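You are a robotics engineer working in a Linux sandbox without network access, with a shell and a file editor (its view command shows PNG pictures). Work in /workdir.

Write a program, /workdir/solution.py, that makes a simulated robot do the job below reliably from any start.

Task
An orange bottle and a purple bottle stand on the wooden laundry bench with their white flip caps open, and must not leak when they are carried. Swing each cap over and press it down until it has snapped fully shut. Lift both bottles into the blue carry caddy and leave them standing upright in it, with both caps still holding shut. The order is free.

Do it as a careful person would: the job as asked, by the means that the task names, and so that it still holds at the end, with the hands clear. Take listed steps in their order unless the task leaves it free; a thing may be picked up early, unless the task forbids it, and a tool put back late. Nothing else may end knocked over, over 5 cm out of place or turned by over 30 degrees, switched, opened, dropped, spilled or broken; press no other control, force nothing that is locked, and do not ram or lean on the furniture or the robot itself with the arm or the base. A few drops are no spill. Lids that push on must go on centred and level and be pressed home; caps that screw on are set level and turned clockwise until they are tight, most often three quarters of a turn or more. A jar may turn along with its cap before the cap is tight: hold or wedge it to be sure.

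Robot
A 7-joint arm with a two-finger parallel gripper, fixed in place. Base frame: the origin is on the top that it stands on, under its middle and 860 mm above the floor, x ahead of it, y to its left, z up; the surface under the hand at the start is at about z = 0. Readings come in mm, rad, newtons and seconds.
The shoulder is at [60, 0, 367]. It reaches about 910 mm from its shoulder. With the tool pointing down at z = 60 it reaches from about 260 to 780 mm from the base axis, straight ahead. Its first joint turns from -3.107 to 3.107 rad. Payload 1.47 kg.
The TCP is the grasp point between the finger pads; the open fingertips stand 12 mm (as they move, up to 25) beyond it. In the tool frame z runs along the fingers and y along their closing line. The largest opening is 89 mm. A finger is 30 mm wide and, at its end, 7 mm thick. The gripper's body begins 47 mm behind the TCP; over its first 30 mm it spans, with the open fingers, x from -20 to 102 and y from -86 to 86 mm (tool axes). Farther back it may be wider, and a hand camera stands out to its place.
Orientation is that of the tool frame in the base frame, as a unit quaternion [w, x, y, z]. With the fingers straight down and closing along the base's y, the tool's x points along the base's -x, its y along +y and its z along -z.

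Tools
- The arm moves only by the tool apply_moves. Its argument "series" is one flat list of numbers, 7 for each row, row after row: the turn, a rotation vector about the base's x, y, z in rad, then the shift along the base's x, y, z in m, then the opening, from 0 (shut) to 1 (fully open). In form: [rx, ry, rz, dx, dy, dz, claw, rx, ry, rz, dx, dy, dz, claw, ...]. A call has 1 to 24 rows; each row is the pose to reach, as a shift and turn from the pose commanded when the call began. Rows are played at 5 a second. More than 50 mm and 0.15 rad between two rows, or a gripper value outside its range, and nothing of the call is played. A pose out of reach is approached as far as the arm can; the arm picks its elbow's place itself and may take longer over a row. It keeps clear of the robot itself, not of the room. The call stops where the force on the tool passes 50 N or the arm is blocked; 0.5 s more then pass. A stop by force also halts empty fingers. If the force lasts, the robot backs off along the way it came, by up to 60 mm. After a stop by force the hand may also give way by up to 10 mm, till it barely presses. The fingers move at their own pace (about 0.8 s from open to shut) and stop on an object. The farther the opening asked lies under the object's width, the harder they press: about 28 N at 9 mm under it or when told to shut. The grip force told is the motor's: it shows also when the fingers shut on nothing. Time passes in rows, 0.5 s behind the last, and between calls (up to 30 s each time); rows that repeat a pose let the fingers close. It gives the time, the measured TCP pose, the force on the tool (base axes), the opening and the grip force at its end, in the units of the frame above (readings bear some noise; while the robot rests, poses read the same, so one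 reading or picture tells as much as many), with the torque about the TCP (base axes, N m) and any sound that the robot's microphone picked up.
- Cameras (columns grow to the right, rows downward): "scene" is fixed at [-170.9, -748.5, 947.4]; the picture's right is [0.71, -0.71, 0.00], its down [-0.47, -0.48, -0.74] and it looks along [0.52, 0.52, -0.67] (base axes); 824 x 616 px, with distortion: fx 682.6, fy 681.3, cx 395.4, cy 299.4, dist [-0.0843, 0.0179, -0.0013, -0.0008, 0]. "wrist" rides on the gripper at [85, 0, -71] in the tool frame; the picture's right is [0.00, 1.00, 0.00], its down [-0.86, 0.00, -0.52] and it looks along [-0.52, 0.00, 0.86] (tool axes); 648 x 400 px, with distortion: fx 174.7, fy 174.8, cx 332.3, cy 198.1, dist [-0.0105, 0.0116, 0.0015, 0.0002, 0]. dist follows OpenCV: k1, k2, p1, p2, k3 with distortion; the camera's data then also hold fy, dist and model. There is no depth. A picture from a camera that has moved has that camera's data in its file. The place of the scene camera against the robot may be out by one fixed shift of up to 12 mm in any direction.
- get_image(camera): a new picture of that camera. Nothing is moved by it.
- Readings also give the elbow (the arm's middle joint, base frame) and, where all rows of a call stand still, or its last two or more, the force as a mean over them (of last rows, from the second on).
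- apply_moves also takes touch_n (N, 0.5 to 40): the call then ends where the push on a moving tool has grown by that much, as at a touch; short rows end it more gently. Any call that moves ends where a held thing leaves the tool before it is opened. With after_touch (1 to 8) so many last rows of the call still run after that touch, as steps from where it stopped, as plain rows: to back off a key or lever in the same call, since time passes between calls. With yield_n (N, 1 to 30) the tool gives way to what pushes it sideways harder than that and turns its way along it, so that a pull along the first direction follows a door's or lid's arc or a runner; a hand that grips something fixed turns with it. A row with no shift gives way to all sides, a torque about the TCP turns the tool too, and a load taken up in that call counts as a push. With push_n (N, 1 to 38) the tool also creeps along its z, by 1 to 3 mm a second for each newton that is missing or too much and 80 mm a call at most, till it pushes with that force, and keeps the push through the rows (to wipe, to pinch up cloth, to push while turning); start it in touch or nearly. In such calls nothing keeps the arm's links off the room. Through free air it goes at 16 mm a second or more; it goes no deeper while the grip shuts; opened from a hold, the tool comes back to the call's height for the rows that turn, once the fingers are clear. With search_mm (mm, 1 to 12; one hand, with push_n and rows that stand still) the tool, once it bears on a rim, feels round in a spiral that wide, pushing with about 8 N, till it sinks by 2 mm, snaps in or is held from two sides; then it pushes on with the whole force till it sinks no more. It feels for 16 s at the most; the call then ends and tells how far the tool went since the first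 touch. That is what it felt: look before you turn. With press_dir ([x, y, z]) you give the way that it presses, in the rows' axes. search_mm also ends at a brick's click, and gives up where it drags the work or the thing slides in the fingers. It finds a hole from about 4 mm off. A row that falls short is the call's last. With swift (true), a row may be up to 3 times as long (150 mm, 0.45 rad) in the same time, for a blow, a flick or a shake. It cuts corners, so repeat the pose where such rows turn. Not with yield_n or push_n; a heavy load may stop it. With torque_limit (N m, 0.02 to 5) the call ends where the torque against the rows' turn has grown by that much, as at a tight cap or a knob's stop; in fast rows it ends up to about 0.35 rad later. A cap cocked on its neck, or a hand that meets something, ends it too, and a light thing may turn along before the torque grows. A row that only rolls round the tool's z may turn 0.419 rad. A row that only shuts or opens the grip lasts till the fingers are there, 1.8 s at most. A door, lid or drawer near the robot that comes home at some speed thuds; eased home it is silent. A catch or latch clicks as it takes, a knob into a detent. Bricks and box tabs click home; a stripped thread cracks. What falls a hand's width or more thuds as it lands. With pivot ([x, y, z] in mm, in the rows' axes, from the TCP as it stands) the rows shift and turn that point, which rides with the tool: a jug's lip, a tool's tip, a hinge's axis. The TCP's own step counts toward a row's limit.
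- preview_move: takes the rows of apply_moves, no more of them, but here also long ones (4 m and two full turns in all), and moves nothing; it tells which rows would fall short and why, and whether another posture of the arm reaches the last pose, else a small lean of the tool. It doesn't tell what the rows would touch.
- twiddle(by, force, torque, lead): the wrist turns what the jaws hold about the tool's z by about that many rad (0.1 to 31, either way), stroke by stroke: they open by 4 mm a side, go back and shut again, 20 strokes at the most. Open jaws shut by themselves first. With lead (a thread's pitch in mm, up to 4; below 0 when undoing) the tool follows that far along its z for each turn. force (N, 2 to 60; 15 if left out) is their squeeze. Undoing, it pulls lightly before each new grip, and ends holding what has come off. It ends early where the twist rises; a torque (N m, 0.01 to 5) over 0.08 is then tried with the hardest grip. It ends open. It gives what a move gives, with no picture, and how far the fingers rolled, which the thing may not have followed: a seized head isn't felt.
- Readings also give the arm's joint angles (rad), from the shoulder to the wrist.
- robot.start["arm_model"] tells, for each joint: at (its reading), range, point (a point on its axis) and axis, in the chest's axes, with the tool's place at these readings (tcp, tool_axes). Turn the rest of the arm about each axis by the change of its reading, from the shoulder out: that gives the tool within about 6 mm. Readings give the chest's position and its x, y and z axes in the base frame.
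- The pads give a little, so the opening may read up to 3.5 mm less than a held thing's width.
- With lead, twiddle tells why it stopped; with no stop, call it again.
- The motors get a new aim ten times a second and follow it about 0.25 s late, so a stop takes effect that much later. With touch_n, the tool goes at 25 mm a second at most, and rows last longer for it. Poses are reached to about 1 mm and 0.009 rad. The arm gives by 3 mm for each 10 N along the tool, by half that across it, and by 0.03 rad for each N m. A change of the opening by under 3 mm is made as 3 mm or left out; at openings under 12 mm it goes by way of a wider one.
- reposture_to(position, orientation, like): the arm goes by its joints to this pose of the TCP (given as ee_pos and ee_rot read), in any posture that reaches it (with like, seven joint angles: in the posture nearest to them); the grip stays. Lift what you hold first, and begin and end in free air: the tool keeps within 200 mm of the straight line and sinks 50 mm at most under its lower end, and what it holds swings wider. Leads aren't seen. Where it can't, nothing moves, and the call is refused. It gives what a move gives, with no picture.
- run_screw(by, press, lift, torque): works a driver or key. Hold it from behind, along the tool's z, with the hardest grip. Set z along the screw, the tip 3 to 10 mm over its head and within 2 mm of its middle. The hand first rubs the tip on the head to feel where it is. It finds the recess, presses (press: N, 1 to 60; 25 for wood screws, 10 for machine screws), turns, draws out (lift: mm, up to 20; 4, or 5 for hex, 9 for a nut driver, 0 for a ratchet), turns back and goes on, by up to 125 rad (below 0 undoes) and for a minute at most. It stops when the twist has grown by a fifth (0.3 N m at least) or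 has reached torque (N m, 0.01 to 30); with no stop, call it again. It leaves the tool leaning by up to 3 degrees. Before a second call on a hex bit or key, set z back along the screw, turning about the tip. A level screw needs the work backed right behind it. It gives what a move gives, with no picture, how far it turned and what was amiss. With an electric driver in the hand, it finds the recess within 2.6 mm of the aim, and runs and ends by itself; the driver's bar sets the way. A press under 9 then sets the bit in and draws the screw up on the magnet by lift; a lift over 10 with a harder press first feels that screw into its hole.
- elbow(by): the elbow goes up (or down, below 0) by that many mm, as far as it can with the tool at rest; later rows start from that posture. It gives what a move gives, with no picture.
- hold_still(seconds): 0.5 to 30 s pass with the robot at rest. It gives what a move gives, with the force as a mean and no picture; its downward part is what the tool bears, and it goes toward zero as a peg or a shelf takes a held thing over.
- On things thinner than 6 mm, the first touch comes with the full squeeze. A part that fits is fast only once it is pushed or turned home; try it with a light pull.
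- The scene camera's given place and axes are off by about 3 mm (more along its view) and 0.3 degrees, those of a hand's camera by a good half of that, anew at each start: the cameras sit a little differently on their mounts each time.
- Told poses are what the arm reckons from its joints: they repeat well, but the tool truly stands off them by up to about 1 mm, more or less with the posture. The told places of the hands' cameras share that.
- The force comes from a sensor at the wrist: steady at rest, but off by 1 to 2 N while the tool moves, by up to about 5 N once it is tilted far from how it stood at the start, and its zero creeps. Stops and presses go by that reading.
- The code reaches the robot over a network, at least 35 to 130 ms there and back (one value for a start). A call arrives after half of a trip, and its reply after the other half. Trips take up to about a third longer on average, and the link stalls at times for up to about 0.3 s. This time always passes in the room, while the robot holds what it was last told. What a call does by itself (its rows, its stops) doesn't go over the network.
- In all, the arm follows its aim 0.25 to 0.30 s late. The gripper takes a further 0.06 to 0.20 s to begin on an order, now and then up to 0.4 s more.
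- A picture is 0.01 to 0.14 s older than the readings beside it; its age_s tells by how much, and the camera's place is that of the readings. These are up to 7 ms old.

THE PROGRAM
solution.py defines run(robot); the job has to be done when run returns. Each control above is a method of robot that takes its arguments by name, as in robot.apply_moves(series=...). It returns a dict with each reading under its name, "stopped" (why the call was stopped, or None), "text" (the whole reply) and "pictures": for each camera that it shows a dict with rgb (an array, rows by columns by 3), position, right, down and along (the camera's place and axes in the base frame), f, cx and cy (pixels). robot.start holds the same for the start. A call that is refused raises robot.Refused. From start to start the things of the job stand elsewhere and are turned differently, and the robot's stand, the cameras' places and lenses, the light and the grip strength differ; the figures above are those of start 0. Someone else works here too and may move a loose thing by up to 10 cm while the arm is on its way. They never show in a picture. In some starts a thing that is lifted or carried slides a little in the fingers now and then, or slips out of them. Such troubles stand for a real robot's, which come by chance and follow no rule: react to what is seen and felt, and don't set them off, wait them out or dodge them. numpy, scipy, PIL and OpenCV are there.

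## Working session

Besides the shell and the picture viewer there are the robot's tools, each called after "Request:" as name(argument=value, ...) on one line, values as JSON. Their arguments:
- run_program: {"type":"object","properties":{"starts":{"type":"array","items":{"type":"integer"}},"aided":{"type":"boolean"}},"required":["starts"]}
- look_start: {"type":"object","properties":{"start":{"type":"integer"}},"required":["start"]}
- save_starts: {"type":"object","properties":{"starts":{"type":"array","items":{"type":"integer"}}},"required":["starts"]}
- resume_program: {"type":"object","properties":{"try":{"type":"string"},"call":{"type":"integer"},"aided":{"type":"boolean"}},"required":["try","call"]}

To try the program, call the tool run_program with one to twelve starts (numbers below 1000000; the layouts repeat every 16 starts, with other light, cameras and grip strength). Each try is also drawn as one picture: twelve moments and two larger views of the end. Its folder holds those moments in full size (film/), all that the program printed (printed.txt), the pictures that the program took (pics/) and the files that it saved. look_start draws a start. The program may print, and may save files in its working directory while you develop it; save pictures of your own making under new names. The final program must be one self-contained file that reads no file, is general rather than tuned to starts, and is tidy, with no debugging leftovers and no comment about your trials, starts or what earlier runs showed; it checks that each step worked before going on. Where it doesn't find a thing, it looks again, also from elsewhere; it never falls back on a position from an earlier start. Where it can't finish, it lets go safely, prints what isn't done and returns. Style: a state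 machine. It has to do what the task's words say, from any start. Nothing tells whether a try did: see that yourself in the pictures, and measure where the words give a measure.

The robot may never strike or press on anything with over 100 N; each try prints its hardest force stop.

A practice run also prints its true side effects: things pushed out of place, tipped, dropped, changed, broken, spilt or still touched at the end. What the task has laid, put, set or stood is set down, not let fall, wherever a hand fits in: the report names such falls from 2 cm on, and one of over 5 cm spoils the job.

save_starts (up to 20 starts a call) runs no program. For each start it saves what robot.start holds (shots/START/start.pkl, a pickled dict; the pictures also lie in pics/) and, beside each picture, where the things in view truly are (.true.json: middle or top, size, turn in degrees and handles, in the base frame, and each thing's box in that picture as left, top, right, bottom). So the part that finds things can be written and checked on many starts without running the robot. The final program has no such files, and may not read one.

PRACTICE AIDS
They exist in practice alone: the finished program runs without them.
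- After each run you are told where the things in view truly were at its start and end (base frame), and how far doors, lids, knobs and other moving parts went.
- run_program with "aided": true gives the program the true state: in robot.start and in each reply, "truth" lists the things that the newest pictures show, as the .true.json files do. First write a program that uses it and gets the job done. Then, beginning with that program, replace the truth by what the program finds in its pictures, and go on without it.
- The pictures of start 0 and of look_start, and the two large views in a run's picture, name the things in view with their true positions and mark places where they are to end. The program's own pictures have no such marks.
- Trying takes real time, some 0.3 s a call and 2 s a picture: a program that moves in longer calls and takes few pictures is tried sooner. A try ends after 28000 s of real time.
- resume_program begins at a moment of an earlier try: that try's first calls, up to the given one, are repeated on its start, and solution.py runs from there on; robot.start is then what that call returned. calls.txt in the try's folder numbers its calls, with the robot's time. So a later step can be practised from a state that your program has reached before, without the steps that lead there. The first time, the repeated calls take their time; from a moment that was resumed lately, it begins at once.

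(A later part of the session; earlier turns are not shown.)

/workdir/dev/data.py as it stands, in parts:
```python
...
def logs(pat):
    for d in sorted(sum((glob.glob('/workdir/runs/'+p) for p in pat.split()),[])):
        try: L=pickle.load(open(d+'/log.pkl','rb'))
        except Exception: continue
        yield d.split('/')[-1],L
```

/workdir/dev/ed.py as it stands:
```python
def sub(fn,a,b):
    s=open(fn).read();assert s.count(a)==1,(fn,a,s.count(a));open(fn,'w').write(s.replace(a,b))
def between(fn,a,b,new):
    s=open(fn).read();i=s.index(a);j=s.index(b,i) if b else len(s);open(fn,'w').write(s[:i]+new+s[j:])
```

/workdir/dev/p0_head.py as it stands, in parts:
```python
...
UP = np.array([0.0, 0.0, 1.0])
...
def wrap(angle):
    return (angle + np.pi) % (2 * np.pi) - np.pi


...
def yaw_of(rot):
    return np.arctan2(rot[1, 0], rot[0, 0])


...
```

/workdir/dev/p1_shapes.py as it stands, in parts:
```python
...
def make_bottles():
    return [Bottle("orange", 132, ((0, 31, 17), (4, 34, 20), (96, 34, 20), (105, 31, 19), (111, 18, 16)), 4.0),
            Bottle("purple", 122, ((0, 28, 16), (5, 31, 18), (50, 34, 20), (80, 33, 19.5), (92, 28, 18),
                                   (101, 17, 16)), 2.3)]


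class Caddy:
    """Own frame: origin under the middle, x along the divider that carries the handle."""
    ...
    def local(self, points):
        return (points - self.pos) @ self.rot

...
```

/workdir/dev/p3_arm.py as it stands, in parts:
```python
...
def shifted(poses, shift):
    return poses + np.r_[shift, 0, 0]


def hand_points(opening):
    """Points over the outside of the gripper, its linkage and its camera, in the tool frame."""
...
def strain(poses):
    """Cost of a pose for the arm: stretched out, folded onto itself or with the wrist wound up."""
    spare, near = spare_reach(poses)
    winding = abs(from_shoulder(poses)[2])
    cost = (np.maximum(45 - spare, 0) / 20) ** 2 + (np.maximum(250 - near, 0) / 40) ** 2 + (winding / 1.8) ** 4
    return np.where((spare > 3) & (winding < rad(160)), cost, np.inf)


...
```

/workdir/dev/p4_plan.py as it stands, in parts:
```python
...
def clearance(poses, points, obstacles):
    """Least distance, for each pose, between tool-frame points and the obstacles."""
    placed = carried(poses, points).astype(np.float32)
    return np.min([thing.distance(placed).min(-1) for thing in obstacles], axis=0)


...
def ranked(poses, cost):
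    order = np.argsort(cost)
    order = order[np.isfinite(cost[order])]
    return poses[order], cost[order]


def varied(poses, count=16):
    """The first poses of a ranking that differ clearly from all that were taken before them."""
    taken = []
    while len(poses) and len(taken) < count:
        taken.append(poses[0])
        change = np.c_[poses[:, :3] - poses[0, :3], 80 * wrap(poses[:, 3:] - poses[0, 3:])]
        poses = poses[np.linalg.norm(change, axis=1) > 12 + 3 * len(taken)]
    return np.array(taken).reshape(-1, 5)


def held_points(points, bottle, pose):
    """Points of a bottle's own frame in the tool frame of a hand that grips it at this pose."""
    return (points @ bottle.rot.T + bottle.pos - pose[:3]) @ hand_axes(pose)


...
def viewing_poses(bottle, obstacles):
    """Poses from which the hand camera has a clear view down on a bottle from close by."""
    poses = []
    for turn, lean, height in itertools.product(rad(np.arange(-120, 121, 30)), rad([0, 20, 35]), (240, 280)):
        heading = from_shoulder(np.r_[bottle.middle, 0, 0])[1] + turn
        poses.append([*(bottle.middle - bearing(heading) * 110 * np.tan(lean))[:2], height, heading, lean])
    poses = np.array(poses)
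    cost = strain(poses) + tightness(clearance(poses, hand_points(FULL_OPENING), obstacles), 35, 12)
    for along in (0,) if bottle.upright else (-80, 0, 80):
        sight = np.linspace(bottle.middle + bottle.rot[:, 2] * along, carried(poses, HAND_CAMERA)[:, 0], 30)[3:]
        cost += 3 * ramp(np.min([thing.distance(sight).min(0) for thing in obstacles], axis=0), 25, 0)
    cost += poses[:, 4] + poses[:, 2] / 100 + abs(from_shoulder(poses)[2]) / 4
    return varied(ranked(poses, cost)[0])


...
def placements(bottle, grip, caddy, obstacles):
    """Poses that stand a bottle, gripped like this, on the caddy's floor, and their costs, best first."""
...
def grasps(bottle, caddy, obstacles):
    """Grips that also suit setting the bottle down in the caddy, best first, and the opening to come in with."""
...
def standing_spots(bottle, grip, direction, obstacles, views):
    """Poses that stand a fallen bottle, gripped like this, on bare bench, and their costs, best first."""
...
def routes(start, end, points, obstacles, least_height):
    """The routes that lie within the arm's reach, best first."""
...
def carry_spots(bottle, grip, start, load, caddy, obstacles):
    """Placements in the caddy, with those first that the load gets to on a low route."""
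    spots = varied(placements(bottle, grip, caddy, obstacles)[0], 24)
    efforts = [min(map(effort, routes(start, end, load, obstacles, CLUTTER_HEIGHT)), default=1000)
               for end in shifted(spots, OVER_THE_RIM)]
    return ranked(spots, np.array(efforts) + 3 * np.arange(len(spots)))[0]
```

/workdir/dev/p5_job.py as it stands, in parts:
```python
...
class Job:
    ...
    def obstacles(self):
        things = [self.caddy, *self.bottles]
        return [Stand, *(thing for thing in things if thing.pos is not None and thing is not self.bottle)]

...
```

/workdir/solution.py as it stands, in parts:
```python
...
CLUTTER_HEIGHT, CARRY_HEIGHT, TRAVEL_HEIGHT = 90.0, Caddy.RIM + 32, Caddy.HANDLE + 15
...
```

```bash
cd /workdir/dev; cat p5_job.py
```

```text
# ---------------------------------------------------------------- the job

class State(Enum):
    START = auto()
    CHOOSE = auto()
    UNWIND = auto()
    FIND_CADDY = auto()
    MEASURE_CADDY = auto()
    SEARCH = auto()
    INSPECT = auto()
    FOLD_CAP = auto()
    PRESS_CAP = auto()
    STAND_UP = auto()
    DRAG = auto()
    RIGHT = auto()
    GRIP = auto()
    CARRY = auto()
    PUT_BACK = auto()
    FINISH = auto()
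    DONE = auto()


MOST_TRIES = {State.SEARCH: 8, State.INSPECT: 40, State.FOLD_CAP: 8, State.STAND_UP: 10, State.RIGHT: 5,
              State.GRIP: 10}
GOOD_MATCH = 0.3
MOST_SLIDE = 62.0


class Job:
    """Each state does one step and names the next; every step is followed by a fresh look."""

    def __init__(self, robot):
        self.robot = robot
        self.arm = Arm(robot)
        self.caddy = Caddy()
        self.bottles = make_bottles()
        self.bottle = None          # the one that is being worked on
        self.direction = None       # bearing of the work area from the shoulder
        self.grip_pose = None       # where the bottle in the hand was taken
        self.grip_width = 0.0
        self.tries = Counter()

    def run(self):
        state = State.START
        while state is not State.DONE:
            try:
                state = getattr(self, state.name.lower())()
            except self.robot.Refused:
                state = self.after_refusal(state)

    def after_refusal(self, state):
        self.forget_views()
        if state is State.FINISH:
            return State.DONE
        if self.grip_pose is not None:
            return State.FINISH if state is State.PUT_BACK else State.PUT_BACK
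        return State.CHOOSE

    # ---- what is known

    def obstacles(self):
        things = [self.caddy, *self.bottles]
        return [Stand, *(thing for thing in things if thing.pos is not None and thing is not self.bottle)]

    def lacks(self, bottle):
        """What is still to be done about a bottle."""
        if bottle.pos is None:
            return ["was not found"]
        wrong = (("is not known to have its cap snapped shut", not bottle.sealed),
                 ("is not upright", not bottle.upright),
                 ("is not in the caddy", not self.caddy.contains(bottle.middle)))
        return [text for text, applies in wrong if applies]

    def in_work_area(self, point):
        along, aside, _ = (point - SHOULDER) @ about_z(self.direction)
        return -100 < along < 1100 and abs(aside) < 360

    def forget_views(self):
        for bottle in self.bottles:
            bottle.views = []

    def move_caddy(self, seen):
        for bottle in self.bottles:
            if self.caddy.pos is not None and bottle.pos is not None and self.caddy.contains(bottle.middle):
                turn = about_z(wrap(2 * (yaw_of(seen.rot) - yaw_of(self.caddy.rot))) / 2)
                bottle.pos, bottle.rot = seen.pos + turn @ (bottle.pos - self.caddy.pos), turn @ bottle.rot
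        self.caddy.pos, self.caddy.rot = seen.pos, seen.rot

    # ---- looking and moving

    def look(self, camera="wrist"):
        return View(self.arm.picture(camera), camera == "wrist")

    def look_round(self):
        """Views from where the hand is, then from one lookout after the other."""
        yield self.look("scene")
        yield self.look()
        for pose in lookouts(self.direction):
            if self.travel(pose[None]) is not None:
                yield self.look()
                yield self.look("scene")

    def still_there(self, bottle):
        """Take one more look; if it agrees with the last, refine the bottle's place from both."""
        view = self.look()
        seen = BottleFit(bottle, [view]).as_known()
        marks = bottle.outline if bottle.upright else np.array([0 * UP, bottle.height * UP])
        if seen.match < GOOD_MATCH - 0.1 or seen.offset(bottle, marks) > (16 if bottle.upright else 22):
            bottle.views = []
            return False
        bottle.views = [bottle.views[0], view]
        seen = BottleFit(bottle, bottle.views).as_known()
        bottle.pos, bottle.rot, bottle.flap = seen.pos, seen.rot, seen.flap
        return True

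    def reachable(self, poses, onward, points, heights):
        """The index of the first pose that the arm can go to and on from, and the route to above it."""
        obstacles = self.obstacles()
        if self.grip_pose is None and self.bottle and self.bottle.pos is not None:
            obstacles.append(self.bottle)
        for index, (pose, more) in enumerate(zip(poses, onward)):
            for height in heights:
                for path in routes(self.arm.pose, pose, points, obstacles, height):
                    if self.arm.reaches(np.vstack([path, pose, more])):
                        return index, path
        return None, None

    def travel(self, poses, onward=None, opening=FULL_OPENING):
        """Take the empty hand to the first pose in reach; gives its index, or None."""
        arm = self.arm
        index, path = self.reachable(poses, poses if onward is None else onward, hand_points(FULL_OPENING),
                                     (TRAVEL_HEIGHT, TRAVEL_HEIGHT - 50))
        if index is None:
            return None
        arm.claw = np.broadcast_to(opening, len(poses))[index] / FULL_OPENING
        if arm.follow(path, 45) and (path[-1, 2] < poses[index, 2] + 3 or arm.move(poses[index], 10, touch_n=6)):
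            return index
        arm.rise(60)
        self.caddy.measured = False
        self.forget_views()
        return None

    def take(self, pose, widest):
        """Go on to a grip and close on the bottle; back off unless it is felt between the fingers."""
        arm = self.arm
        hover, opening = arm.pose, arm.claw * FULL_OPENING
        self.forget_views()
        arm.move(pose, 10, touch_n=5)
        if np.linalg.norm(arm.pos - pose[:3]) < 12:
            arm.set_opening(GRIP_OPENING)
            if self.holding() and arm.opening < widest + 7:
                self.grip_pose, self.grip_width = arm.pose, arm.opening
                return True
            arm.set_opening(opening)
        arm.move(hover, 20)
        return False

    def stroke(self, plan, force):
        """Press the shut fingertips on the bottle and draw it along; gives how far they went."""
        arm, shift = self.arm, np.zeros(3)
        for second_look in (True, False):
            paths = plan()
            index = self.travel(paths[:, 0], paths, opening=0)
            if index is None or second_look and not self.still_there(self.bottle):
                return shift
        self.forget_views()
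        on_top, *onward = paths[index, 1:]
        arm.move(shifted(on_top, -14 * UP), 10, touch_n=force / 2 + 1)
        if abs(arm.pos[2] - on_top[2]) < 13:
            arm.follow(arm.pose + onward - on_top, force, push_n=force, press_dir=[0, 0, -1])
            shift = (arm.pos - on_top[:3]) * [1, 1, 0]
        arm.rise(15, 5)
        arm.rise(95)
        return shift

    def hand_and_load(self):
        return np.vstack([hand_points(self.arm.opening), held_points(self.bottle.outline, self.bottle, self.grip_pose)])

    def holding(self):
        return self.arm.opening > self.arm.claw * FULL_OPENING + 4

    def set_down(self, pose):
        """Lower the bottle, which may have slid in the fingers, till it is felt to stand."""
        if self.arm.pos[2] > pose[2] + MOST_SLIDE + 5:
            self.arm.move(shifted(pose, UP * MOST_SLIDE), 25)
        if not self.holding():
            return False
        touched = not self.arm.move(shifted(pose, -12 * UP), 8, touch_n=4)
        return touched and self.holding() and self.arm.pos[2] < pose[2] + MOST_SLIDE

    def stood_at(self, pose):
        """Note where the bottle stands now that the hand has set it down at this pose."""
        bottle, turn = self.bottle, hand_axes(pose) @ hand_axes(self.grip_pose).T
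        bottle.pos = pose[:3] + turn @ (bottle.pos - self.grip_pose[:3])
        bottle.rot = about_z(yaw_of(turn @ bottle.rot))

    def let_go(self, opening):
        """Open, and draw the fingers back along their length."""
        self.grip_pose = None
        self.arm.set_opening(opening)
        lean = self.arm.pose[4]
        back = -self.arm.rot[:, 2] * 75 if abs(lean) > rad(45) else UP * 75
        self.arm.move(shifted(self.arm.pose, back), 20)

    def lost_it(self):
        """The bottle left the fingers: look for it below the hand first, and doubt its cap."""
        bottle, self.grip_pose = self.bottle, None
        bottle.pos, bottle.rot = self.arm.pos * [1, 1, 0], np.eye(3)
        bottle.shaken, bottle.rightings = True, 0
        self.caddy.measured = False
        self.arm.rise_to(260)
        self.arm.set_opening(FULL_OPENING)
        return State.CHOOSE

    # ---- the states

    def start(self):
        seen = find_caddy([View(self.robot.start["pictures"]["scene"], False)])
        if seen:
            self.move_caddy(seen)
        self.direction = from_shoulder(np.r_[seen.pos if seen else self.arm.pos, 0, 0])[1]
        home = lookouts(self.direction)[0]
        self.arm.move(np.r_[home[:3], self.arm.pose[3:]])
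        self.arm.unwind(home)
        return State.CHOOSE

    def choose(self):
        if self.arm.wound_up and self.tries[State.UNWIND] < 6:
            return State.UNWIND
        if not self.caddy.measured:
            self.tries[State.MEASURE_CADDY] += 1
            if self.tries[State.MEASURE_CADDY] > 15:
                return State.FINISH
            return State.FIND_CADDY if self.caddy.pos is None else State.MEASURE_CADDY
        waiting = [bottle for bottle in self.bottles
                   if not bottle.given_up and (self.lacks(bottle) or not bottle.views)]
        if not waiting:
            return State.FINISH
        bottle = self.bottle = min(waiting, key=self.urgency)
        if bottle.pos is None:
            state = State.SEARCH
        elif not bottle.views:
            state = State.INSPECT
        elif bottle.lying:
            state = State.STAND_UP
        elif not bottle.upright:
            state = self.way_to_right(bottle)
        else:
            state = State.GRIP if bottle.sealed else State.FOLD_CAP
        bottle.tries[state] += 1
        bottle.given_up = bottle.tries[state] > MOST_TRIES[state]
        return State.CHOOSE if bottle.given_up else state

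    def urgency(self, bottle):
        """First know where both are and check the last step; then the caps; then the carrying."""
        unchecked = bottle is self.bottle and not bottle.views
        return (bottle.pos is not None, not unchecked, not self.lacks(bottle), bottle.sealed,
                bottle.tries[State.GRIP] // 2, bottle is not self.bottle)

    def way_to_right(self, bottle):
        """The ways to deal with a leaning bottle, taken in turn."""
        ways = [State.RIGHT, State.GRIP] if bottle.rot[2, 2] > np.cos(rad(38)) else [State.GRIP, State.RIGHT]
        if not self.caddy.contains(bottle.middle):
            ways.append(State.STAND_UP)
        bottle.rightings += 1
        return ways[(bottle.rightings - 1) % len(ways)]

    def unwind(self):
        self.tries[State.UNWIND] += 1
        home = lookouts(self.direction)[:1]
        if self.travel(home) is not None:
            self.arm.unwind(home[0])
        return State.CHOOSE

    def find_caddy(self):
        for view in self.look_round():
            seen = find_caddy([view])
            if seen:
                self.move_caddy(seen)
                self.direction = from_shoulder(np.r_[seen.pos, 0, 0])[1]
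                break
        return State.CHOOSE

    def measure_caddy(self):
        if self.travel(caddy_viewing_poses(self.caddy)) is not None:
            seen = find_caddy([self.look()])
            if seen is None:
                self.caddy.pos = None
            else:
                self.caddy.measured = np.linalg.norm(seen.pos - self.caddy.pos) < 45
                self.move_caddy(seen)
        return State.CHOOSE

    def search(self):
        bottle = self.bottle
        least = 0.2 if bottle.tries[State.SEARCH] < 3 else -0.3
        for view in self.look_round():
            for seen in find_bottle(bottle, view, self.caddy):
                new = all(np.linalg.norm(seen.pos - lead) > 40 for lead in bottle.false_leads)
                if seen.match > least and new and self.in_work_area(seen.pos):
                    bottle.pos, bottle.rot, bottle.flap = seen.pos, seen.rot, seen.flap
                    return State.CHOOSE
        bottle.false_leads = []
        return State.CHOOSE

    def inspect(self):
        bottle = self.bottle
        poses = viewing_poses(bottle, self.obstacles())
        for _ in range(3):
            index = self.travel(poses)
            if index is None:
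                break
            view = self.look()
            sightings = [(np.linalg.norm(seen.middle(bottle) - bottle.middle), seen)
                         for seen in find_bottle(bottle, view, self.caddy)
                         if seen.match > GOOD_MATCH and self.in_work_area(seen.pos)]
            if sightings:
                moved, seen = max(sightings, key=lambda pair: pair[1].match - pair[0] / 500)
                bottle.pos, bottle.rot, bottle.flap = seen.pos, seen.rot, seen.flap
                bottle.views = [view] if moved < 45 else []
                bottle.shaken |= not bottle.upright
                in_doubt = bottle.upright and (bottle.shaken or self.caddy.contains(bottle.middle))
                if bottle.snapped and bottle.views and in_doubt and BottleFit(bottle, [view]).flap_stands_open():
                    bottle.snapped, bottle.views = False, []
                return State.CHOOSE
            poses = poses[np.argsort(abs(wrap(poses[:, 3] - poses[index, 3])) < rad(45), kind="stable")]
        bottle.false_leads.append(bottle.pos)
        bottle.pos = None
        return State.CHOOSE

    def fold_cap(self):
        bottle, arm = self.bottle, self.arm
        paths = sweep_paths(bottle, self.obstacles())[2 * (bottle.tries[State.FOLD_CAP] // 3):]
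        hovers = paths[:, 0].copy()
        hovers[:, :3] = bottle.pos + UP * (bottle.height + 80)
        index = self.travel(hovers, paths)
        if index is None or not self.still_there(bottle):
            return State.CHOOSE
        path = sweep_path(bottle, *paths[index, 0, 3:])
        self.forget_views()
        arm.claw, arm.heard = 0.0, ""
        if arm.move(path[0], 12) and arm.move(path[1], 10, touch_n=6):
            arm.follow(path[2:], 4, touch_n=6)
            if np.linalg.norm(arm.pos - path[-1, :3]) < 12:
                return State.PRESS_CAP
        arm.rise(50, 12)
        return State.CHOOSE

    def press_cap(self):
        bottle, arm = self.bottle, self.arm
        above = sweep_path(bottle, *arm.pose[3:])[-1]
        for force in PRESS_FORCES:
            arm.move(shifted(above, -UP * (12 + 0.6 * force)), 2.5, touch_n=force)
            flap_top = arm.pos[2] - above[2] + 14
            arm.rise(8, 4)
            if "click" in arm.heard:
                bottle.snap_force = force
            bottle.snapped = force >= bottle.snap_force and -3 < flap_top < FLAP_THICKNESS + 3
            if bottle.snapped or flap_top <= -3:
                break
        if bottle.snapped:
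            bottle.flap, bottle.shaken = 0.0, False
        arm.rise(45, 15)
        return State.CHOOSE

    def stand_up(self):
        bottle, arm = self.bottle, self.arm
        if self.caddy.contains(bottle.middle):
            bottle.given_up = True          # the hand does not fit down to the caddy's floor
            return State.CHOOSE
        views = [*bottle.views, self.look("scene")]
        grips, cost = fallen_grasps(bottle, self.direction, self.obstacles(), views)
        if cost.min(initial=np.inf) > 25 and bottle.tries[State.DRAG] < 3:
            return State.DRAG
        hovers = grips - np.c_[hand_axes(grips)[..., 2] * 90, np.zeros((len(grips), 2))]
        index = self.travel(hovers, grips)
        if index is None:
            return State.DRAG
        if not self.still_there(bottle):
            return State.CHOOSE
        grip = fallen_grasp(bottle, grips[index, 4])
        spots = varied(standing_spots(bottle, grip, self.direction, self.obstacles(), views)[0])
        if not self.take(grip, 2 * HALF_WIDTH):
            return State.CHOOSE
        index, path = self.reachable(spots, spots, self.hand_and_load(), (CLUTTER_HEIGHT - 20,))
        if index is None or not (arm.follow(path, 30) and self.set_down(spots[index])):
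            return State.PUT_BACK
        self.stood_at(spots[index])
        self.let_go(FULL_OPENING)
        return State.CHOOSE

    def drag(self):
        bottle = self.bottle
        bottle.tries[State.DRAG] += 1
        views = [*bottle.views, self.look("scene")]
        shift = self.stroke(lambda: dragging_strokes(bottle, self.direction, self.obstacles(), views), 8)
        bottle.pos = bottle.pos + shift
        return State.CHOOSE

    def right(self):
        bottle = self.bottle
        shift = self.stroke(lambda: righting_strokes(bottle, self.obstacles(), bottle.views), 4)
        bottle.pos = bottle.pos + shift / 2
        return State.CHOOSE

    def grip(self):
        bottle = self.bottle
        grips, openings = (options[bottle.tries[State.PUT_BACK]:]
                           for options in grasps(bottle, self.caddy, self.obstacles()))
        index = self.travel(shifted(grips, UP * 75), grips, openings)
        if index is None:
            return State.CHOOSE
        seen = fit_caddy(self.look("scene"), [self.caddy.place])
        if seen.match > GOOD_MATCH and seen.offset(self.caddy, Caddy.TUB) > 45 and self.tries[State.MEASURE_CADDY] < 4:
            self.caddy.measured = False
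            return State.CHOOSE
        top, yaw = bottle.top, bottle.yaw
        if not self.still_there(bottle):
            return State.CHOOSE
        correction = np.r_[bottle.top - top, wrap(bottle.yaw - yaw) * bottle.upright, 0]
        return State.CARRY if self.take(grips[index] + correction, 2 * HALF_DEPTH) else State.CHOOSE

    def carry(self):
        bottle, arm, grip = self.bottle, self.arm, self.grip_pose
        for _ in range(3):
            load = self.hand_and_load()
            spots = carry_spots(bottle, grip, arm.pose, load, self.caddy, self.obstacles())
            index, path = self.reachable(shifted(spots, OVER_THE_RIM), spots, load, (CLUTTER_HEIGHT,))
            if index is None or not arm.move(path[0], 35) or arm.opening < self.grip_width - 3.5:
                break
            if not arm.follow(path, 35):
                break
            spot = spots[index]
            seen = fit_caddy(self.look(), [self.caddy.place])
            if seen.match < GOOD_MATCH - 0.1:
                self.caddy.measured = False
                break
            if seen.offset(self.caddy, self.caddy.local(spot[None, :3])) > 12:
                self.move_caddy(seen)
            elif self.set_down(spot):
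                self.stood_at(spot)
                self.let_go(RELEASE_OPENING)
                return State.CHOOSE
            elif not self.holding():
                break
        return State.PUT_BACK

    def put_back(self):
        """Return a bottle that cannot be carried on to where it was taken from."""
        bottle, arm, grip = self.bottle, self.arm, self.grip_pose
        if not self.holding():
            return self.lost_it()
        bottle.tries[State.PUT_BACK] += 1
        if np.linalg.norm(arm.pos[:2] - grip[:2]) > 10:
            arm.follow(route(arm.pose, grip, self.hand_and_load(), self.obstacles(), CARRY_HEIGHT + 30), 30)
        self.set_down(grip)
        if not self.holding():
            return self.lost_it()
        self.let_go(self.grip_width + 20)
        return State.CHOOSE

    def finish(self):
        if self.caddy.pos is None:
            print("Not done: the caddy was not found.")
        for bottle in self.bottles if self.caddy.pos is not None else ():
            if self.lacks(bottle):
                print(f"Not done: the {bottle.colour} bottle {' and '.join(self.lacks(bottle))}.")
        if self.grip_pose is not None:
            self.arm.move(shifted(self.arm.pose, UP * (20 - self.arm.pos[2])), 8, touch_n=4)
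            self.let_go(FULL_OPENING)
        self.arm.rise_to(300)
        return State.DONE


def run(robot):
    Job(robot).run()
```

```bash
cd /workdir/dev; cat ev_r.py; cat ed.py; cat mk.sh; cat lg.sh; cat devlog.py; cat devdrop.py; cat devlay.py; ls /workdir/runs | tail -30
```

```text
exec(open('/workdir/dev/ld.py').read())
seen=set()
for d,L in logs(sys.argv[1]):
    o=d
    for c in ('orange','purple'):
        ls=[l for l in L if l['tag']=='grip' and l['who']==c]
        if not ls or 'est' not in ls[0]: continue
        l=ls[0];B={b.colour:b for b in make_bottles()};cad=Caddy();cad.pos,cad.rot=l['caddy']
        for k,b in B.items(): b.pos,b.rot,b.flap,b.snapped=l['est'][k][:4]
        b=B[c];ob=[Stand,cad]+[x for x in B.values() if x is not b and x.pos is not None]
        g=grasps(b,cad,ob)[0][0];load=np.vstack([hand_points(40),held_points(b.outline,b,g)]);t=time.time();sp=carry_spots(b,g,g,load,cad,ob);t=time.time()-t
        R=routes(g,shifted(sp[0],OVER_THE_RIM),load,ob,CLUTTER_HEIGHT)[0]
        o+=f' | {c[0]} lean {np.degrees(g[4]):.0f} spot {cad.local(sp[0,:3])[:2].round()} peak {R[:,2].max()-g[2]:.0f} n {len(R)} gap {clearance(sp[0],load,ob):.0f} spare {spare_reach(R)[0].min():.0f} {t:.1f}s'
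    print(o)
def sub(fn,a,b):
    s=open(fn).read();assert s.count(a)==1,(fn,a,s.count(a));open(fn,'w').write(s.replace(a,b))
def between(fn,a,b,new):
    s=open(fn).read();i=s.index(a);j=s.index(b,i) if b else len(s);open(fn,'w').write(s[:i]+new+s[j:])
cd /workdir/dev; cat p0_head.py p1_shapes.py p2_vision.py p3_arm.py p4_plan.py p5_job.py $1 > ../solution.py; python -m py_compile ../solution.py && wc -l ../solution.py
# compact log: from the first match of $2 on
sed -n "/${2:-START}/,\$p" /workdir/runs/$1/log.txt | grep -v "stopped in row.*open 0.0" | sed -e 's/ -> CHOOSE//; s/ cpu .*//; s/stopped in row [0-9]*: the force on the tool changed[^[]*/touch /; s/pics //; s/caddy \[[^]]*\] [-0-9.]* err/cerr/; s/  */ /g; s/snapped/S/; s/\[\] //' | grep -v "^[0-9.]* PRESS_CAP.* S" | cut -c1-140


# ======== development logging
import pickle as _pk, json as _js, time as _tm, traceback as _tb
_LOG=[];_TRUTH={};_CUR={'state':'','job':None}
_NAMES={'orange':'collar gel','purple':'brush rinse'}
def _say(*a):
    j=_CUR['job'];print('%.1f'%j.arm.readings['t'],*a,file=open('log.txt','a'))
def _upd(o):
    for t in o.get('truth') or []: _TRUTH[t['name']]=t
def _picture(self,camera):
    o=self.robot.get_image(camera=camera);_upd(o);pic=o['pictures'][camera];j=_CUR['job']
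    _LOG.append(dict(tag=_CUR['state'],who=j.bottle and j.bottle.colour,cam=camera,pic=pic,p=self.pos,R=self.rot,opening=self.opening,truth=_js.loads(_js.dumps(_TRUTH)),
        est={b.colour:(b.pos,b.rot,b.flap,b.snapped) for b in j.bottles},caddy=(j.caddy.pos,j.caddy.rot)))
    return pic
Arm.picture=_picture
_note=Arm.note
def _note2(self,r):
    _note(self,r);h=[l for l in r['text'].splitlines() if l.startswith('heard')]
    if r['stopped'] or h: _say('    ',(r['stopped'] or '').splitlines()[-1][:70] if r['stopped'] else '',h,'z %.1f'%self.pos[2],'F',r['contact_force'],'open',r['opening'])
    return r
Arm.note=_note2
_reach=Job.reachable
def _reach2(self,*a):
    r=_reach(self,*a)
    if r[0]!=0: _say('     reach index',r[0],'of',len(a[0]))
    return r
Job.reachable=_reach2
_bestfit=BottleFit.best
def _wrapstate(name):
    f=getattr(Job,name)
    def g(self):
        _CUR['state']=name;n=len(_LOG);t=_tm.process_time()
        try: r=f(self)
        except self.robot.Refused as e: _say(name,'REFUSED',e);raise
        b=self.bottle;o=''
        if name in('measure_caddy','find_caddy','carry') and self.caddy.pos is not None:
            o+=' caddy %s %.1f'%(self.caddy.pos[:2],np.degrees(yaw_of(self.caddy.rot)))
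            if 'carry caddy' in _TRUTH: T=_TRUTH['carry caddy'];o+=' err %s %.1f'%(self.caddy.pos[:2]-T['centre'][:2],np.degrees(wrap(2*(yaw_of(self.caddy.rot)-rad(T['yaw'])))/2))
        if b and b.pos is not None:
            o+=' %s %s yaw %.0f flap %.0f %s%s'%(b.colour,b.middle,np.degrees(b.yaw),np.degrees(b.flap),'up' if b.upright else 'TIP%.0f'%np.degrees(np.arccos(b.rot[2,2])),' snapped'*bool(b.snapped))
            T=_TRUTH.get(_NAMES[b.colour]+' bottle')
            if T and name!='carry': o+=' err %s %.0f'%((b.middle-T['centre'])[:2],np.degrees(wrap(2*(b.yaw-rad(T['yaw'])))/2))
        _say(name.upper(),'pics',list(range(n,len(_LOG))),'lean %.0f'%np.degrees(self.arm.pose[4]),o,'->',r.name,'cpu %.1f'%(_tm.process_time()-t),'J',np.array(self.arm.readings['joint angles']),'E',np.array(self.arm.readings['elbow']).round())
        return r
    setattr(Job,name,g)
for _s in State:
    if _s.name not in('DONE','CHOOSE'): _wrapstate(_s.name.lower())
def run(robot):
    np.set_printoptions(precision=1,suppress=True,linewidth=200)
    j=_CUR['job']=Job(robot);_upd(robot.start)
    try: j.run()
    except Exception: _say(_tb.format_exc());raise
    finally: _pk.dump(_LOG,open('log.pkl','wb'))


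# ======== practice harness: let go at a random moment of the carry
_rng=None;_left=[5]
_carry=Job.carry
def _drop(self):
    b,arm,g=self.bottle,self.arm,self.grip_pose
    if _left[0]==0: return _carry(self)
    _left[0]-=1
    spots=carry_spots(b,g,arm.pose,self.hand_and_load(),self.caddy,self.obstacles())
    k,path=self.reachable(shifted(spots,UP*(CARRY_HEIGHT-Caddy.FLOOR)),spots,self.hand_and_load(),(CLUTTER_HEIGHT,))
    if k is None: return _carry(self)
    A=in_steps([arm.pose,*path],35);D=in_steps([A[-1],shifted(spots[k],UP*MOST_SLIDE)],25)
    P=np.vstack([A,A[-1:],A[-1:],D]);n=int(_rng.integers(int(len(P)*FROM)+2,len(P)))
    first=max(n-8,0)
    if first: arm.follow(P[:first],40)
    part=P[first:n+3];R=np.array(arm.rows(part)).reshape(-1,7);R[n-first:,6]=.62
    arm.note(self.robot.apply_moves(series=R.ravel().tolist()));arm.claw=.62;arm.set_opening(55)
    self.look('scene');self.look();T=_TRUTH.get(_NAMES[b.colour]+' bottle',{})
    _say('=== DROP',b.colour,n,'of',len(P),P[n,:3],'over caddy' if self.caddy.contains(P[n,:3]) else 'bench','->',T.get('centre'),'tilt',T.get('tilt'),'IN' if T and self.caddy.contains(np.array(T['centre'])) else 'OUT')
    b.tries.clear();self.tries.clear()
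    return self.lost_it()
Job.carry=_drop
_run=run
def run(robot):
    global _rng
    _rng=np.random.default_rng(int(robot.start['pictures']['scene']['f']*10)+SEED)
    _run(robot)
SEED=0;FROM=0.2


# ======== practice harness: lay a bottle down at random places and recover it
_rng=None;_left=[3]
_carry=Job.carry
def _lay(self):
    b,arm,g=self.bottle,self.arm,self.grip_pose
    if _left[0]==0: return _carry(self)
    _left[0]-=1;load=held_points(np.vstack([b.outline,b.collar]),b,g);ob=self.obstacles()
    near=_rng.random()<.6
    for _ in range(20000):
        p=(SHOULDER*[1,1,0]+about_z(self.direction)@[_rng.uniform(200,720),_rng.uniform(-110,170),0])
        lean=g[4]+rad(55)*(1 if g[4]<rad(5) else -1)
        pose=np.r_[p,_rng.uniform(-np.pi,np.pi),lean];pose[2]=8-carried(pose,load)[:,2].min()
        if not strain(pose)<6 or carried(pose,hand_points(89))[:,2].min()<25 or self.caddy.contains(p): continue
        gl=clearance(pose,load,ob);gc=self.caddy.distance(carried(pose,load)).min()
        if gl<8 or clearance(pose,hand_points(70),ob)<15 or (near and gc>30): continue
        w=(carried(pose,np.vstack([load,hand_points(70)]))-SHOULDER*[1,1,0])@about_z(self.direction)
        if w[w[:,2]<130,1].max()>190 or w[:len(load),1].min()<-130: continue
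        k,path=self.reachable(pose[None],pose[None],self.hand_and_load(),(120,))
        if k is not None: break
    arm.follow(path,30);arm.move(pose,15);arm.set_opening(70);arm.set_opening(70)
    arm.move(shifted(arm.pose,-arm.rot[:,2]*40),20)
    _say('=== LAID',near,pose[:3],np.degrees(pose[3:]));b.tries.clear();self.tries.clear()
    return self.lost_it()
Job.carry=_lay
_run=run
def run(robot):
    global _rng
    _rng=np.random.default_rng(int(robot.start['pictures']['scene']['f']*10)+SEED)
    _run(robot)
SEED=0
007_start12
007_start3
008_start1
008_start14
008_start15
008_start20
008_start23
008_start5
008_start6
008_start8
009_start6
009_start8
010_start0
010_start2
010_start23
010_start4
010_start5
010_start7
011_start5
012_start5
013_start5
014_start21
014_start5
015_start5
016_start10
016_start11
016_start13
016_start16
016_start18
016_start9
```

```bash
cd /workdir/dev; export OPENBLAS_NUM_THREADS=1; cat ld.py; python - <<'E'
from ed import *
between('p4_plan.py','def varied(','def held_points','''def varied(poses, cost, count=16):
    """The ranking of the cheapest poses that differ clearly from all that were taken before them."""
    poses, cost = ranked(poses, cost)
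    left, taken = np.arange(len(poses)), []
    while len(left) and len(taken) < count:
        taken.append(left[0])
        change = poses[left] - poses[left[0]]
        left = left[np.linalg.norm(np.c_[change[:, :3], 80 * wrap(change[:, 3:])], axis=1) > 12 + 3 * len(taken)]
    return poses[taken], cost[taken]


''')
sub('p4_plan.py','return varied(ranked(poses, cost)[0])','return varied(poses, cost)[0]')
sub('p4_plan.py','spots = varied(placements(bottle, grip, caddy, obstacles)[0], 24)','spots, cost = varied(*placements(bottle, grip, caddy, obstacles), 24)')
sub('p4_plan.py','return ranked(spots, np.array(efforts) + 3 * np.arange(len(spots)))[0]','return ranked(spots, cost + np.array(efforts) / 15)[0]')
sub('p5_job.py','spots = varied(standing_spots(bottle, grip, self.direction, self.obstacles(), views)[0])','spots = varied(*standing_spots(bottle, grip, self.direction, self.obstacles(), views))[0]')
E
python ev_r.py '007* 008* 010* 016*'
```

```text
import sys,time,os;sys.path.insert(0,'/workdir/dev');from vis import start,overlay;from data import *
exec(''.join(open(f'/workdir/dev/{n}.py').read() for n in ('p0_head','p1_shapes','p2_vision','p3_arm','p4_plan')))
np.set_printoptions(precision=2,suppress=True,linewidth=200);cv2.setNumThreads(1)
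def false(v):
    c=v.colours;im=sum(c[n][...,None]*np.array(k) for n,k in (('orange',(0,128,255)),('purple',(255,0,200)),('blue',(200,80,0)),('white',(255,255,255))))
    return np.clip((im+30)*v.lit[...,None],0,255).astype(np.uint8)
def yawof(R): return np.arctan2(R[1,0],R[0,0])
007_start12 | o lean -20 spot [-108.   57.] peak 162 n 23 gap 17 spare 49 1.2s | p lean -10 spot [-108.  -64.] peak 162 n 29 gap 14 spare 39 0.9s
007_start3 | o lean -20 spot [-108.  -57.] peak 153 n 23 gap 17 spare 52 1.4s | p lean -10 spot [-108.  -64.] peak 162 n 29 gap 14 spare 36 1.0s
008_start1 | o lean -20 spot [-108.   57.] peak 153 n 23 gap 17 spare 102 1.2s | p lean -20 spot [36. 57.] peak 174 n 23 gap 18 spare 55 1.1s
008_start14 | o lean 30 spot [-108.   64.] peak 153 n 23 gap 13 spare 86 0.7s | p lean -20 spot [-96. -57.] peak 153 n 23 gap 18 spare 39 0.5s
008_start15 | o lean -20 spot [-108.   57.] peak 153 n 29 gap 16 spare 52 0.9s | p lean -10 spot [-108.  -64.] peak 153 n 23 gap 13 spare 36 0.6s
008_start20 | o lean 10 spot [108.  57.] peak 153 n 23 gap 12 spare 45 0.7s | p lean 20 spot [108.  64.] peak 153 n 23 gap 13 spare 94 0.7s
008_start23 | o lean -20 spot [-108.   57.] peak 153 n 23 gap 17 spare 30 0.5s | p lean 30 spot [ 96. -64.] peak 153 n 29 gap 9 spare 38 0.6s
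008_start5 | o lean -20 spot [-108.   64.] peak 153 n 23 gap 13 spare 39 0.7s
008_start6 | o lean -20 spot [-108.   57.] peak 153 n 23 gap 17 spare 55 1.2s | p lean -20 spot [-108.   64.] peak 153 n 29 gap 11 spare 40 1.0s
008_start8 | o lean -20 spot [-108.   57.] peak 153 n 23 gap 17 spare 53 1.1s | p lean -20 spot [-108.   64.] peak 153 n 29 gap 11 spare 38 0.9s
010_start0 | o lean -20 spot [108. -57.] peak 162 n 29 gap 17 spare 121 1.1s | p lean -10 spot [120.  71.] peak 162 n 29 gap 10 spare 87 0.9s
010_start2 | o lean -20 spot [-108.   57.] peak 153 n 23 gap 16 spare 73 1.1s | p lean -20 spot [-108.  -64.] peak 153 n 29 gap 11 spare 41 0.9s
010_start23 | o lean -20 spot [-108.   57.] peak 153 n 23 gap 17 spare 29 0.5s | p lean 30 spot [-108.  -64.] peak 174 n 29 gap 5 spare 65 0.4s
010_start4 | o lean 10 spot [-108.   57.] peak 153 n 23 gap 12 spare 59 0.7s | p lean 40 spot [-12.  57.] peak 153 n 23 gap 16 spare 175 0.7s
010_start5 | o lean -20 spot [-108.   64.] peak 153 n 23 gap 13 spare 40 0.6s
010_start7 | o lean -20 spot [108. -57.] peak 153 n 23 gap 17 spare 32 0.5s | p lean 30 spot [108.  64.] peak 174 n 29 gap 5 spare 68 0.3s
016_start10 | o lean -20 spot [-108.  -57.] peak 162 n 23 gap 16 spare 50 0.9s | p lean -10 spot [-108.  -64.] peak 153 n 23 gap 11 spare 41 0.6s
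016_start11 | o lean 30 spot [-108.   64.] peak 153 n 23 gap 13 spare 89 0.7s | p lean 30 spot [108. -64.] peak 153 n 29 gap 5 spare 115 0.5s
016_start13 | o lean 30 spot [-108.   64.] peak 153 n 29 gap 13 spare 75 0.5s | p lean -20 spot [-120.  -71.] peak 162 n 29 gap 8 spare 17 0.2s
016_start16 | o lean -20 spot [108. -57.] peak 162 n 29 gap 17 spare 121 1.1s | p lean -10 spot [120.  71.] peak 162 n 29 gap 10 spare 88 1.1s
016_start18 | o lean -20 spot [-108.   57.] peak 153 n 23 gap 16 spare 72 1.2s | p lean -20 spot [108.  64.] peak 153 n 29 gap 11 spare 41 1.0s
016_start9 | o lean -20 spot [-108.  -57.] peak 162 n 23 gap 17 spare 92 1.2s | p lean -20 spot [108.  57.] peak 153 n 23 gap 18 spare 99 1.1s
```

```bash
cd /workdir/dev; export OPENBLAS_NUM_THREADS=1; cat > ev_r2.py <<'E'
exec(open('/workdir/dev/ld.py').read())
for d,L in logs(sys.argv[1]):
    for c in ('purple',):
        ls=[l for l in L if l['tag']=='grip' and l['who']==c]
        if not ls or 'est' not in ls[0]: continue
        l=ls[0];B={b.colour:b for b in make_bottles()};cad=Caddy();cad.pos,cad.rot=l['caddy']
        for k,b in B.items(): b.pos,b.rot,b.flap,b.snapped=l['est'][k][:4]
        b=B[c];ob=[Stand,cad]+[x for x in B.values() if x is not b and x.pos is not None]
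        print(d,'other',cad.local(B['orange'].pos),'me',b.pos,'caddy',cad.place)
        for g in grasps(b,cad,ob)[0][:5]:
            load=np.vstack([hand_points(40),held_points(b.outline,b,g)])
            P,C=varied(*placements(b,g,cad,ob),24)
            print('  grip',np.degrees(g[3:]),'strain',strain(g),strain(shifted(g,UP*CARRY_HEIGHT)))
            for p,cc in zip(P[:3],C):
                print('      ',cad.local(p[:3])[:2],np.degrees(wrap(p[3]-yaw_of(cad.rot))).round(),'cost %.1f'%cc,'hand %.0f bottle %.0f'%(clearance(p,hand_points(52),ob),clearance(p,held_points(b.outline,b,g),ob)),'strain %.1f'%strain(p),'effort %.0f'%min(map(effort,routes(g,shifted(p,OVER_THE_RIM),load,ob,CLUTTER_HEIGHT)),default=1000))
E
python ev_r2.py '010_start23 010_start7 016_start11 016_start13'
```

```text
010_start23 other [-109.52   55.08    4.  ] me [497.33  -6.     0.  ] caddy [894.32 -41.     0.05]
  grip [-53.59  30.  ] strain 0.06874401626140562 0.06874401626140562
       [-108.  -57.] 45.0 cost 9.2 hand 7 bottle 22 strain 0.1 effort 359
       [-108.  -64.] 30.0 cost 10.5 hand 5 bottle 20 strain 0.0 effort 311
       [-84. -57.] 45.0 cost 11.0 hand 7 bottle 22 strain 1.4 effort 373
  grip [-53.59 -20.  ] strain 0.06874401626140562 0.06874401626140562
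       [-108.  -57.] -135.0 cost 10.3 hand 10 bottle 22 strain 2.7 effort 359
       [-120.  -71.] -135.0 cost 11.9 hand 8 bottle 10 strain 2.2 effort 289
       [-120.  -57.] -120.0 cost 13.6 hand 6 bottle 14 strain 2.6 effort 334
  grip [-53.59  20.  ] strain 0.06874401626140562 0.06874401626140562
       [-120.  -71.] 45.0 cost 10.3 hand 8 bottle 10 strain 0.3 effort 289
       [-108.  -71.] 30.0 cost 11.4 hand 5 bottle 13 strain 0.1 effort 291
       [-96. -71.] 45.0 cost 13.6 hand 8 bottle 10 strain 2.5 effort 313
  grip [-53.59 -10.  ] strain 0.06874401626140562 0.06874401626140562
       [-120.  -64.] -135.0 cost 12.9 hand 11 bottle 11 strain 3.6 effort 322
       [-120.  -71.] -150.0 cost 17.3 hand 7 bottle 8 strain 4.0 effort 289
  grip [-53.59  10.  ] strain 0.06874401626140562 0.06874401626140562
       [-120.  -71.] 30.0 cost 14.2 hand 7 bottle 8 strain 0.9 effort 289
010_start7 other [108.13 -56.36   4.  ] me [495.79  -4.57   0.  ] caddy [891.6  -38.85  -3.09]
  grip [-59.92  30.  ] strain 0.10944266861076876 0.10944266861076876
       [108.  57.] -135.0 cost 9.2 hand 7 bottle 22 strain 0.1 effort 359
       [108.  64.] -150.0 cost 10.6 hand 5 bottle 20 strain 0.0 effort 311
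       [84. 57.] -135.0 cost 10.8 hand 7 bottle 22 strain 1.2 effort 373
  grip [-59.92 -20.  ] strain 0.10944266861076876 0.10944266861076876
       [108.  57.] 45.0 cost 9.9 hand 10 bottle 22 strain 2.5 effort 359
       [120.  71.] 45.0 cost 11.7 hand 8 bottle 10 strain 2.1 effort 289
       [108.  57.] 60.0 cost 11.7 hand 12 bottle 19 strain 3.9 effort 1000
  grip [-59.92  20.  ] strain 0.10944266861076876 0.10944266861076876
       [120.  71.] -135.0 cost 10.2 hand 8 bottle 10 strain 0.2 effort 289
       [108.  71.] -150.0 cost 11.3 hand 5 bottle 13 strain 0.0 effort 291
       [96. 71.] -135.0 cost 13.1 hand 8 bottle 10 strain 2.1 effort 313
  grip [-59.92 -10.  ] strain 0.10944266861076876 0.10944266861076876
       [120.  64.] 45.0 cost 12.4 hand 11 bottle 11 strain 3.3 effort 322
       [120.  71.] 30.0 cost 16.8 hand 7 bottle 8 strain 3.8 effort 289
       [120.  71.] -75.0 cost 20.1 hand 6 bottle 6 strain 3.6 effort 298
  grip [-59.92  10.  ] strain 0.10944266861076876 0.10944266861076876
       [120.  71.] -150.0 cost 13.9 hand 7 bottle 8 strain 0.6 effort 289
016_start11 other [110.14  60.81   4.  ] me [608.47 -30.89   0.  ] caddy [859.52   5.56   3.14]
  grip [317.86  30.  ] strain 0.020264033289616182 0.020264033289616182
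       [ 96. -64.] 120.0 cost 7.4 hand 9 bottle 14 strain 0.2 effort 323
       [108. -57.] 135.0 cost 8.0 hand 7 bottle 22 strain 0.1 effort 334
       [ 84. -57.] 135.0 cost 8.2 hand 7 bottle 22 strain 0.1 effort 356
  grip [317.86 -10.  ] strain 0.020264033289616182 0.020264033289616182
       [108. -64.] -60.0 cost 8.3 hand 14 bottle 14 strain 1.5 effort 310
       [108. -64.] -75.0 cost 8.8 hand 14 bottle 13 strain 1.2 effort 322
       [108. -64.] -45.0 cost 9.6 hand 11 bottle 17 strain 2.5 effort 298
  grip [317.86   0.  ] strain 0.020264033289616182 0.020264033289616182
       [120. -57.] 90.0 cost 8.9 hand 8 bottle 17 strain 0.8 effort 297
       [120. -57.] 75.0 cost 10.2 hand 8 bottle 18 strain 1.3 effort 297
       [120. -64.] -120.0 cost 10.9 hand 6 bottle 14 strain 0.1 effort 286
  grip [317.86  20.  ] strain 0.020264033289616182 0.020264033289616182
       [120. -71.] 135.0 cost 8.5 hand 8 bottle 10 strain 0.1 effort 278
       [ 96. -71.] 135.0 cost 8.7 hand 8 bottle 10 strain 0.1 effort 279
       [ 72. -71.] 135.0 cost 9.3 hand 8 bottle 10 strain 0.1 effort 289
  grip [317.86  40.  ] strain 0.020264033289616182 0.020264033289616182
       [ 96. -50.] 105.0 cost 8.6 hand 11 bottle 11 strain 1.4 effort 334
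       [ 96. -50.] 120.0 cost 10.8 hand 5 bottle 12 strain 0.2 effort 334
       [ 72. -50.] 120.0 cost 11.0 hand 5 bottle 12 strain 0.2 effort 347
016_start13 other [-156.35   39.07    4.  ] me [319.91  22.97   0.  ] caddy [897.93 -46.64   0.09]
  grip [ 34.38 -20.  ] strain 0.006538812208849757 0.006538812208849757
       [-108.  -57.] -135.0 cost 12.6 hand 10 bottle 22 strain 3.8 effort 1000
       [-120.  -71.] -135.0 cost 13.9 hand 8 bottle 10 strain 2.9 effort 322
       [-108.  -71.] -150.0 cost 16.0 hand 5 bottle 13 strain 3.5 effort 323
  grip [34.38 20.  ] strain 2.124689071030753 2.124689071030753
       [-120.  -71.] 45.0 cost 11.2 hand 8 bottle 10 strain 1.2 effort 322
       [-108.  -71.] 30.0 cost 11.7 hand 5 bottle 13 strain 0.6 effort 323
       [-60.  71.] -30.0 cost 13.2 hand 5 bottle 13 strain 1.5 effort 360
  grip [34.38 10.  ] strain 0.41260538742849323 0.41260538742849323
       [-120.  -71.] 30.0 cost 15.4 hand 7 bottle 8 strain 2.1 effort 313
  grip [-145.62   20.  ] strain 4.555745633473282 4.555745633473282
       [-120.  -71.] 45.0 cost 12.8 hand 8 bottle 10 strain 1.2 effort 322
       [-108.  -71.] 30.0 cost 13.3 hand 5 bottle 13 strain 0.6 effort 323
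       [-60.  71.] -30.0 cost 13.8 hand 5 bottle 13 strain 1.5 effort 360
  grip [ 34.38 -10.  ] strain 0.006538812208849757 0.006538812208849757
       [-120.  -71.] -150.0 cost 19.5 hand 7 bottle 8 strain 5.0 effort 313
```

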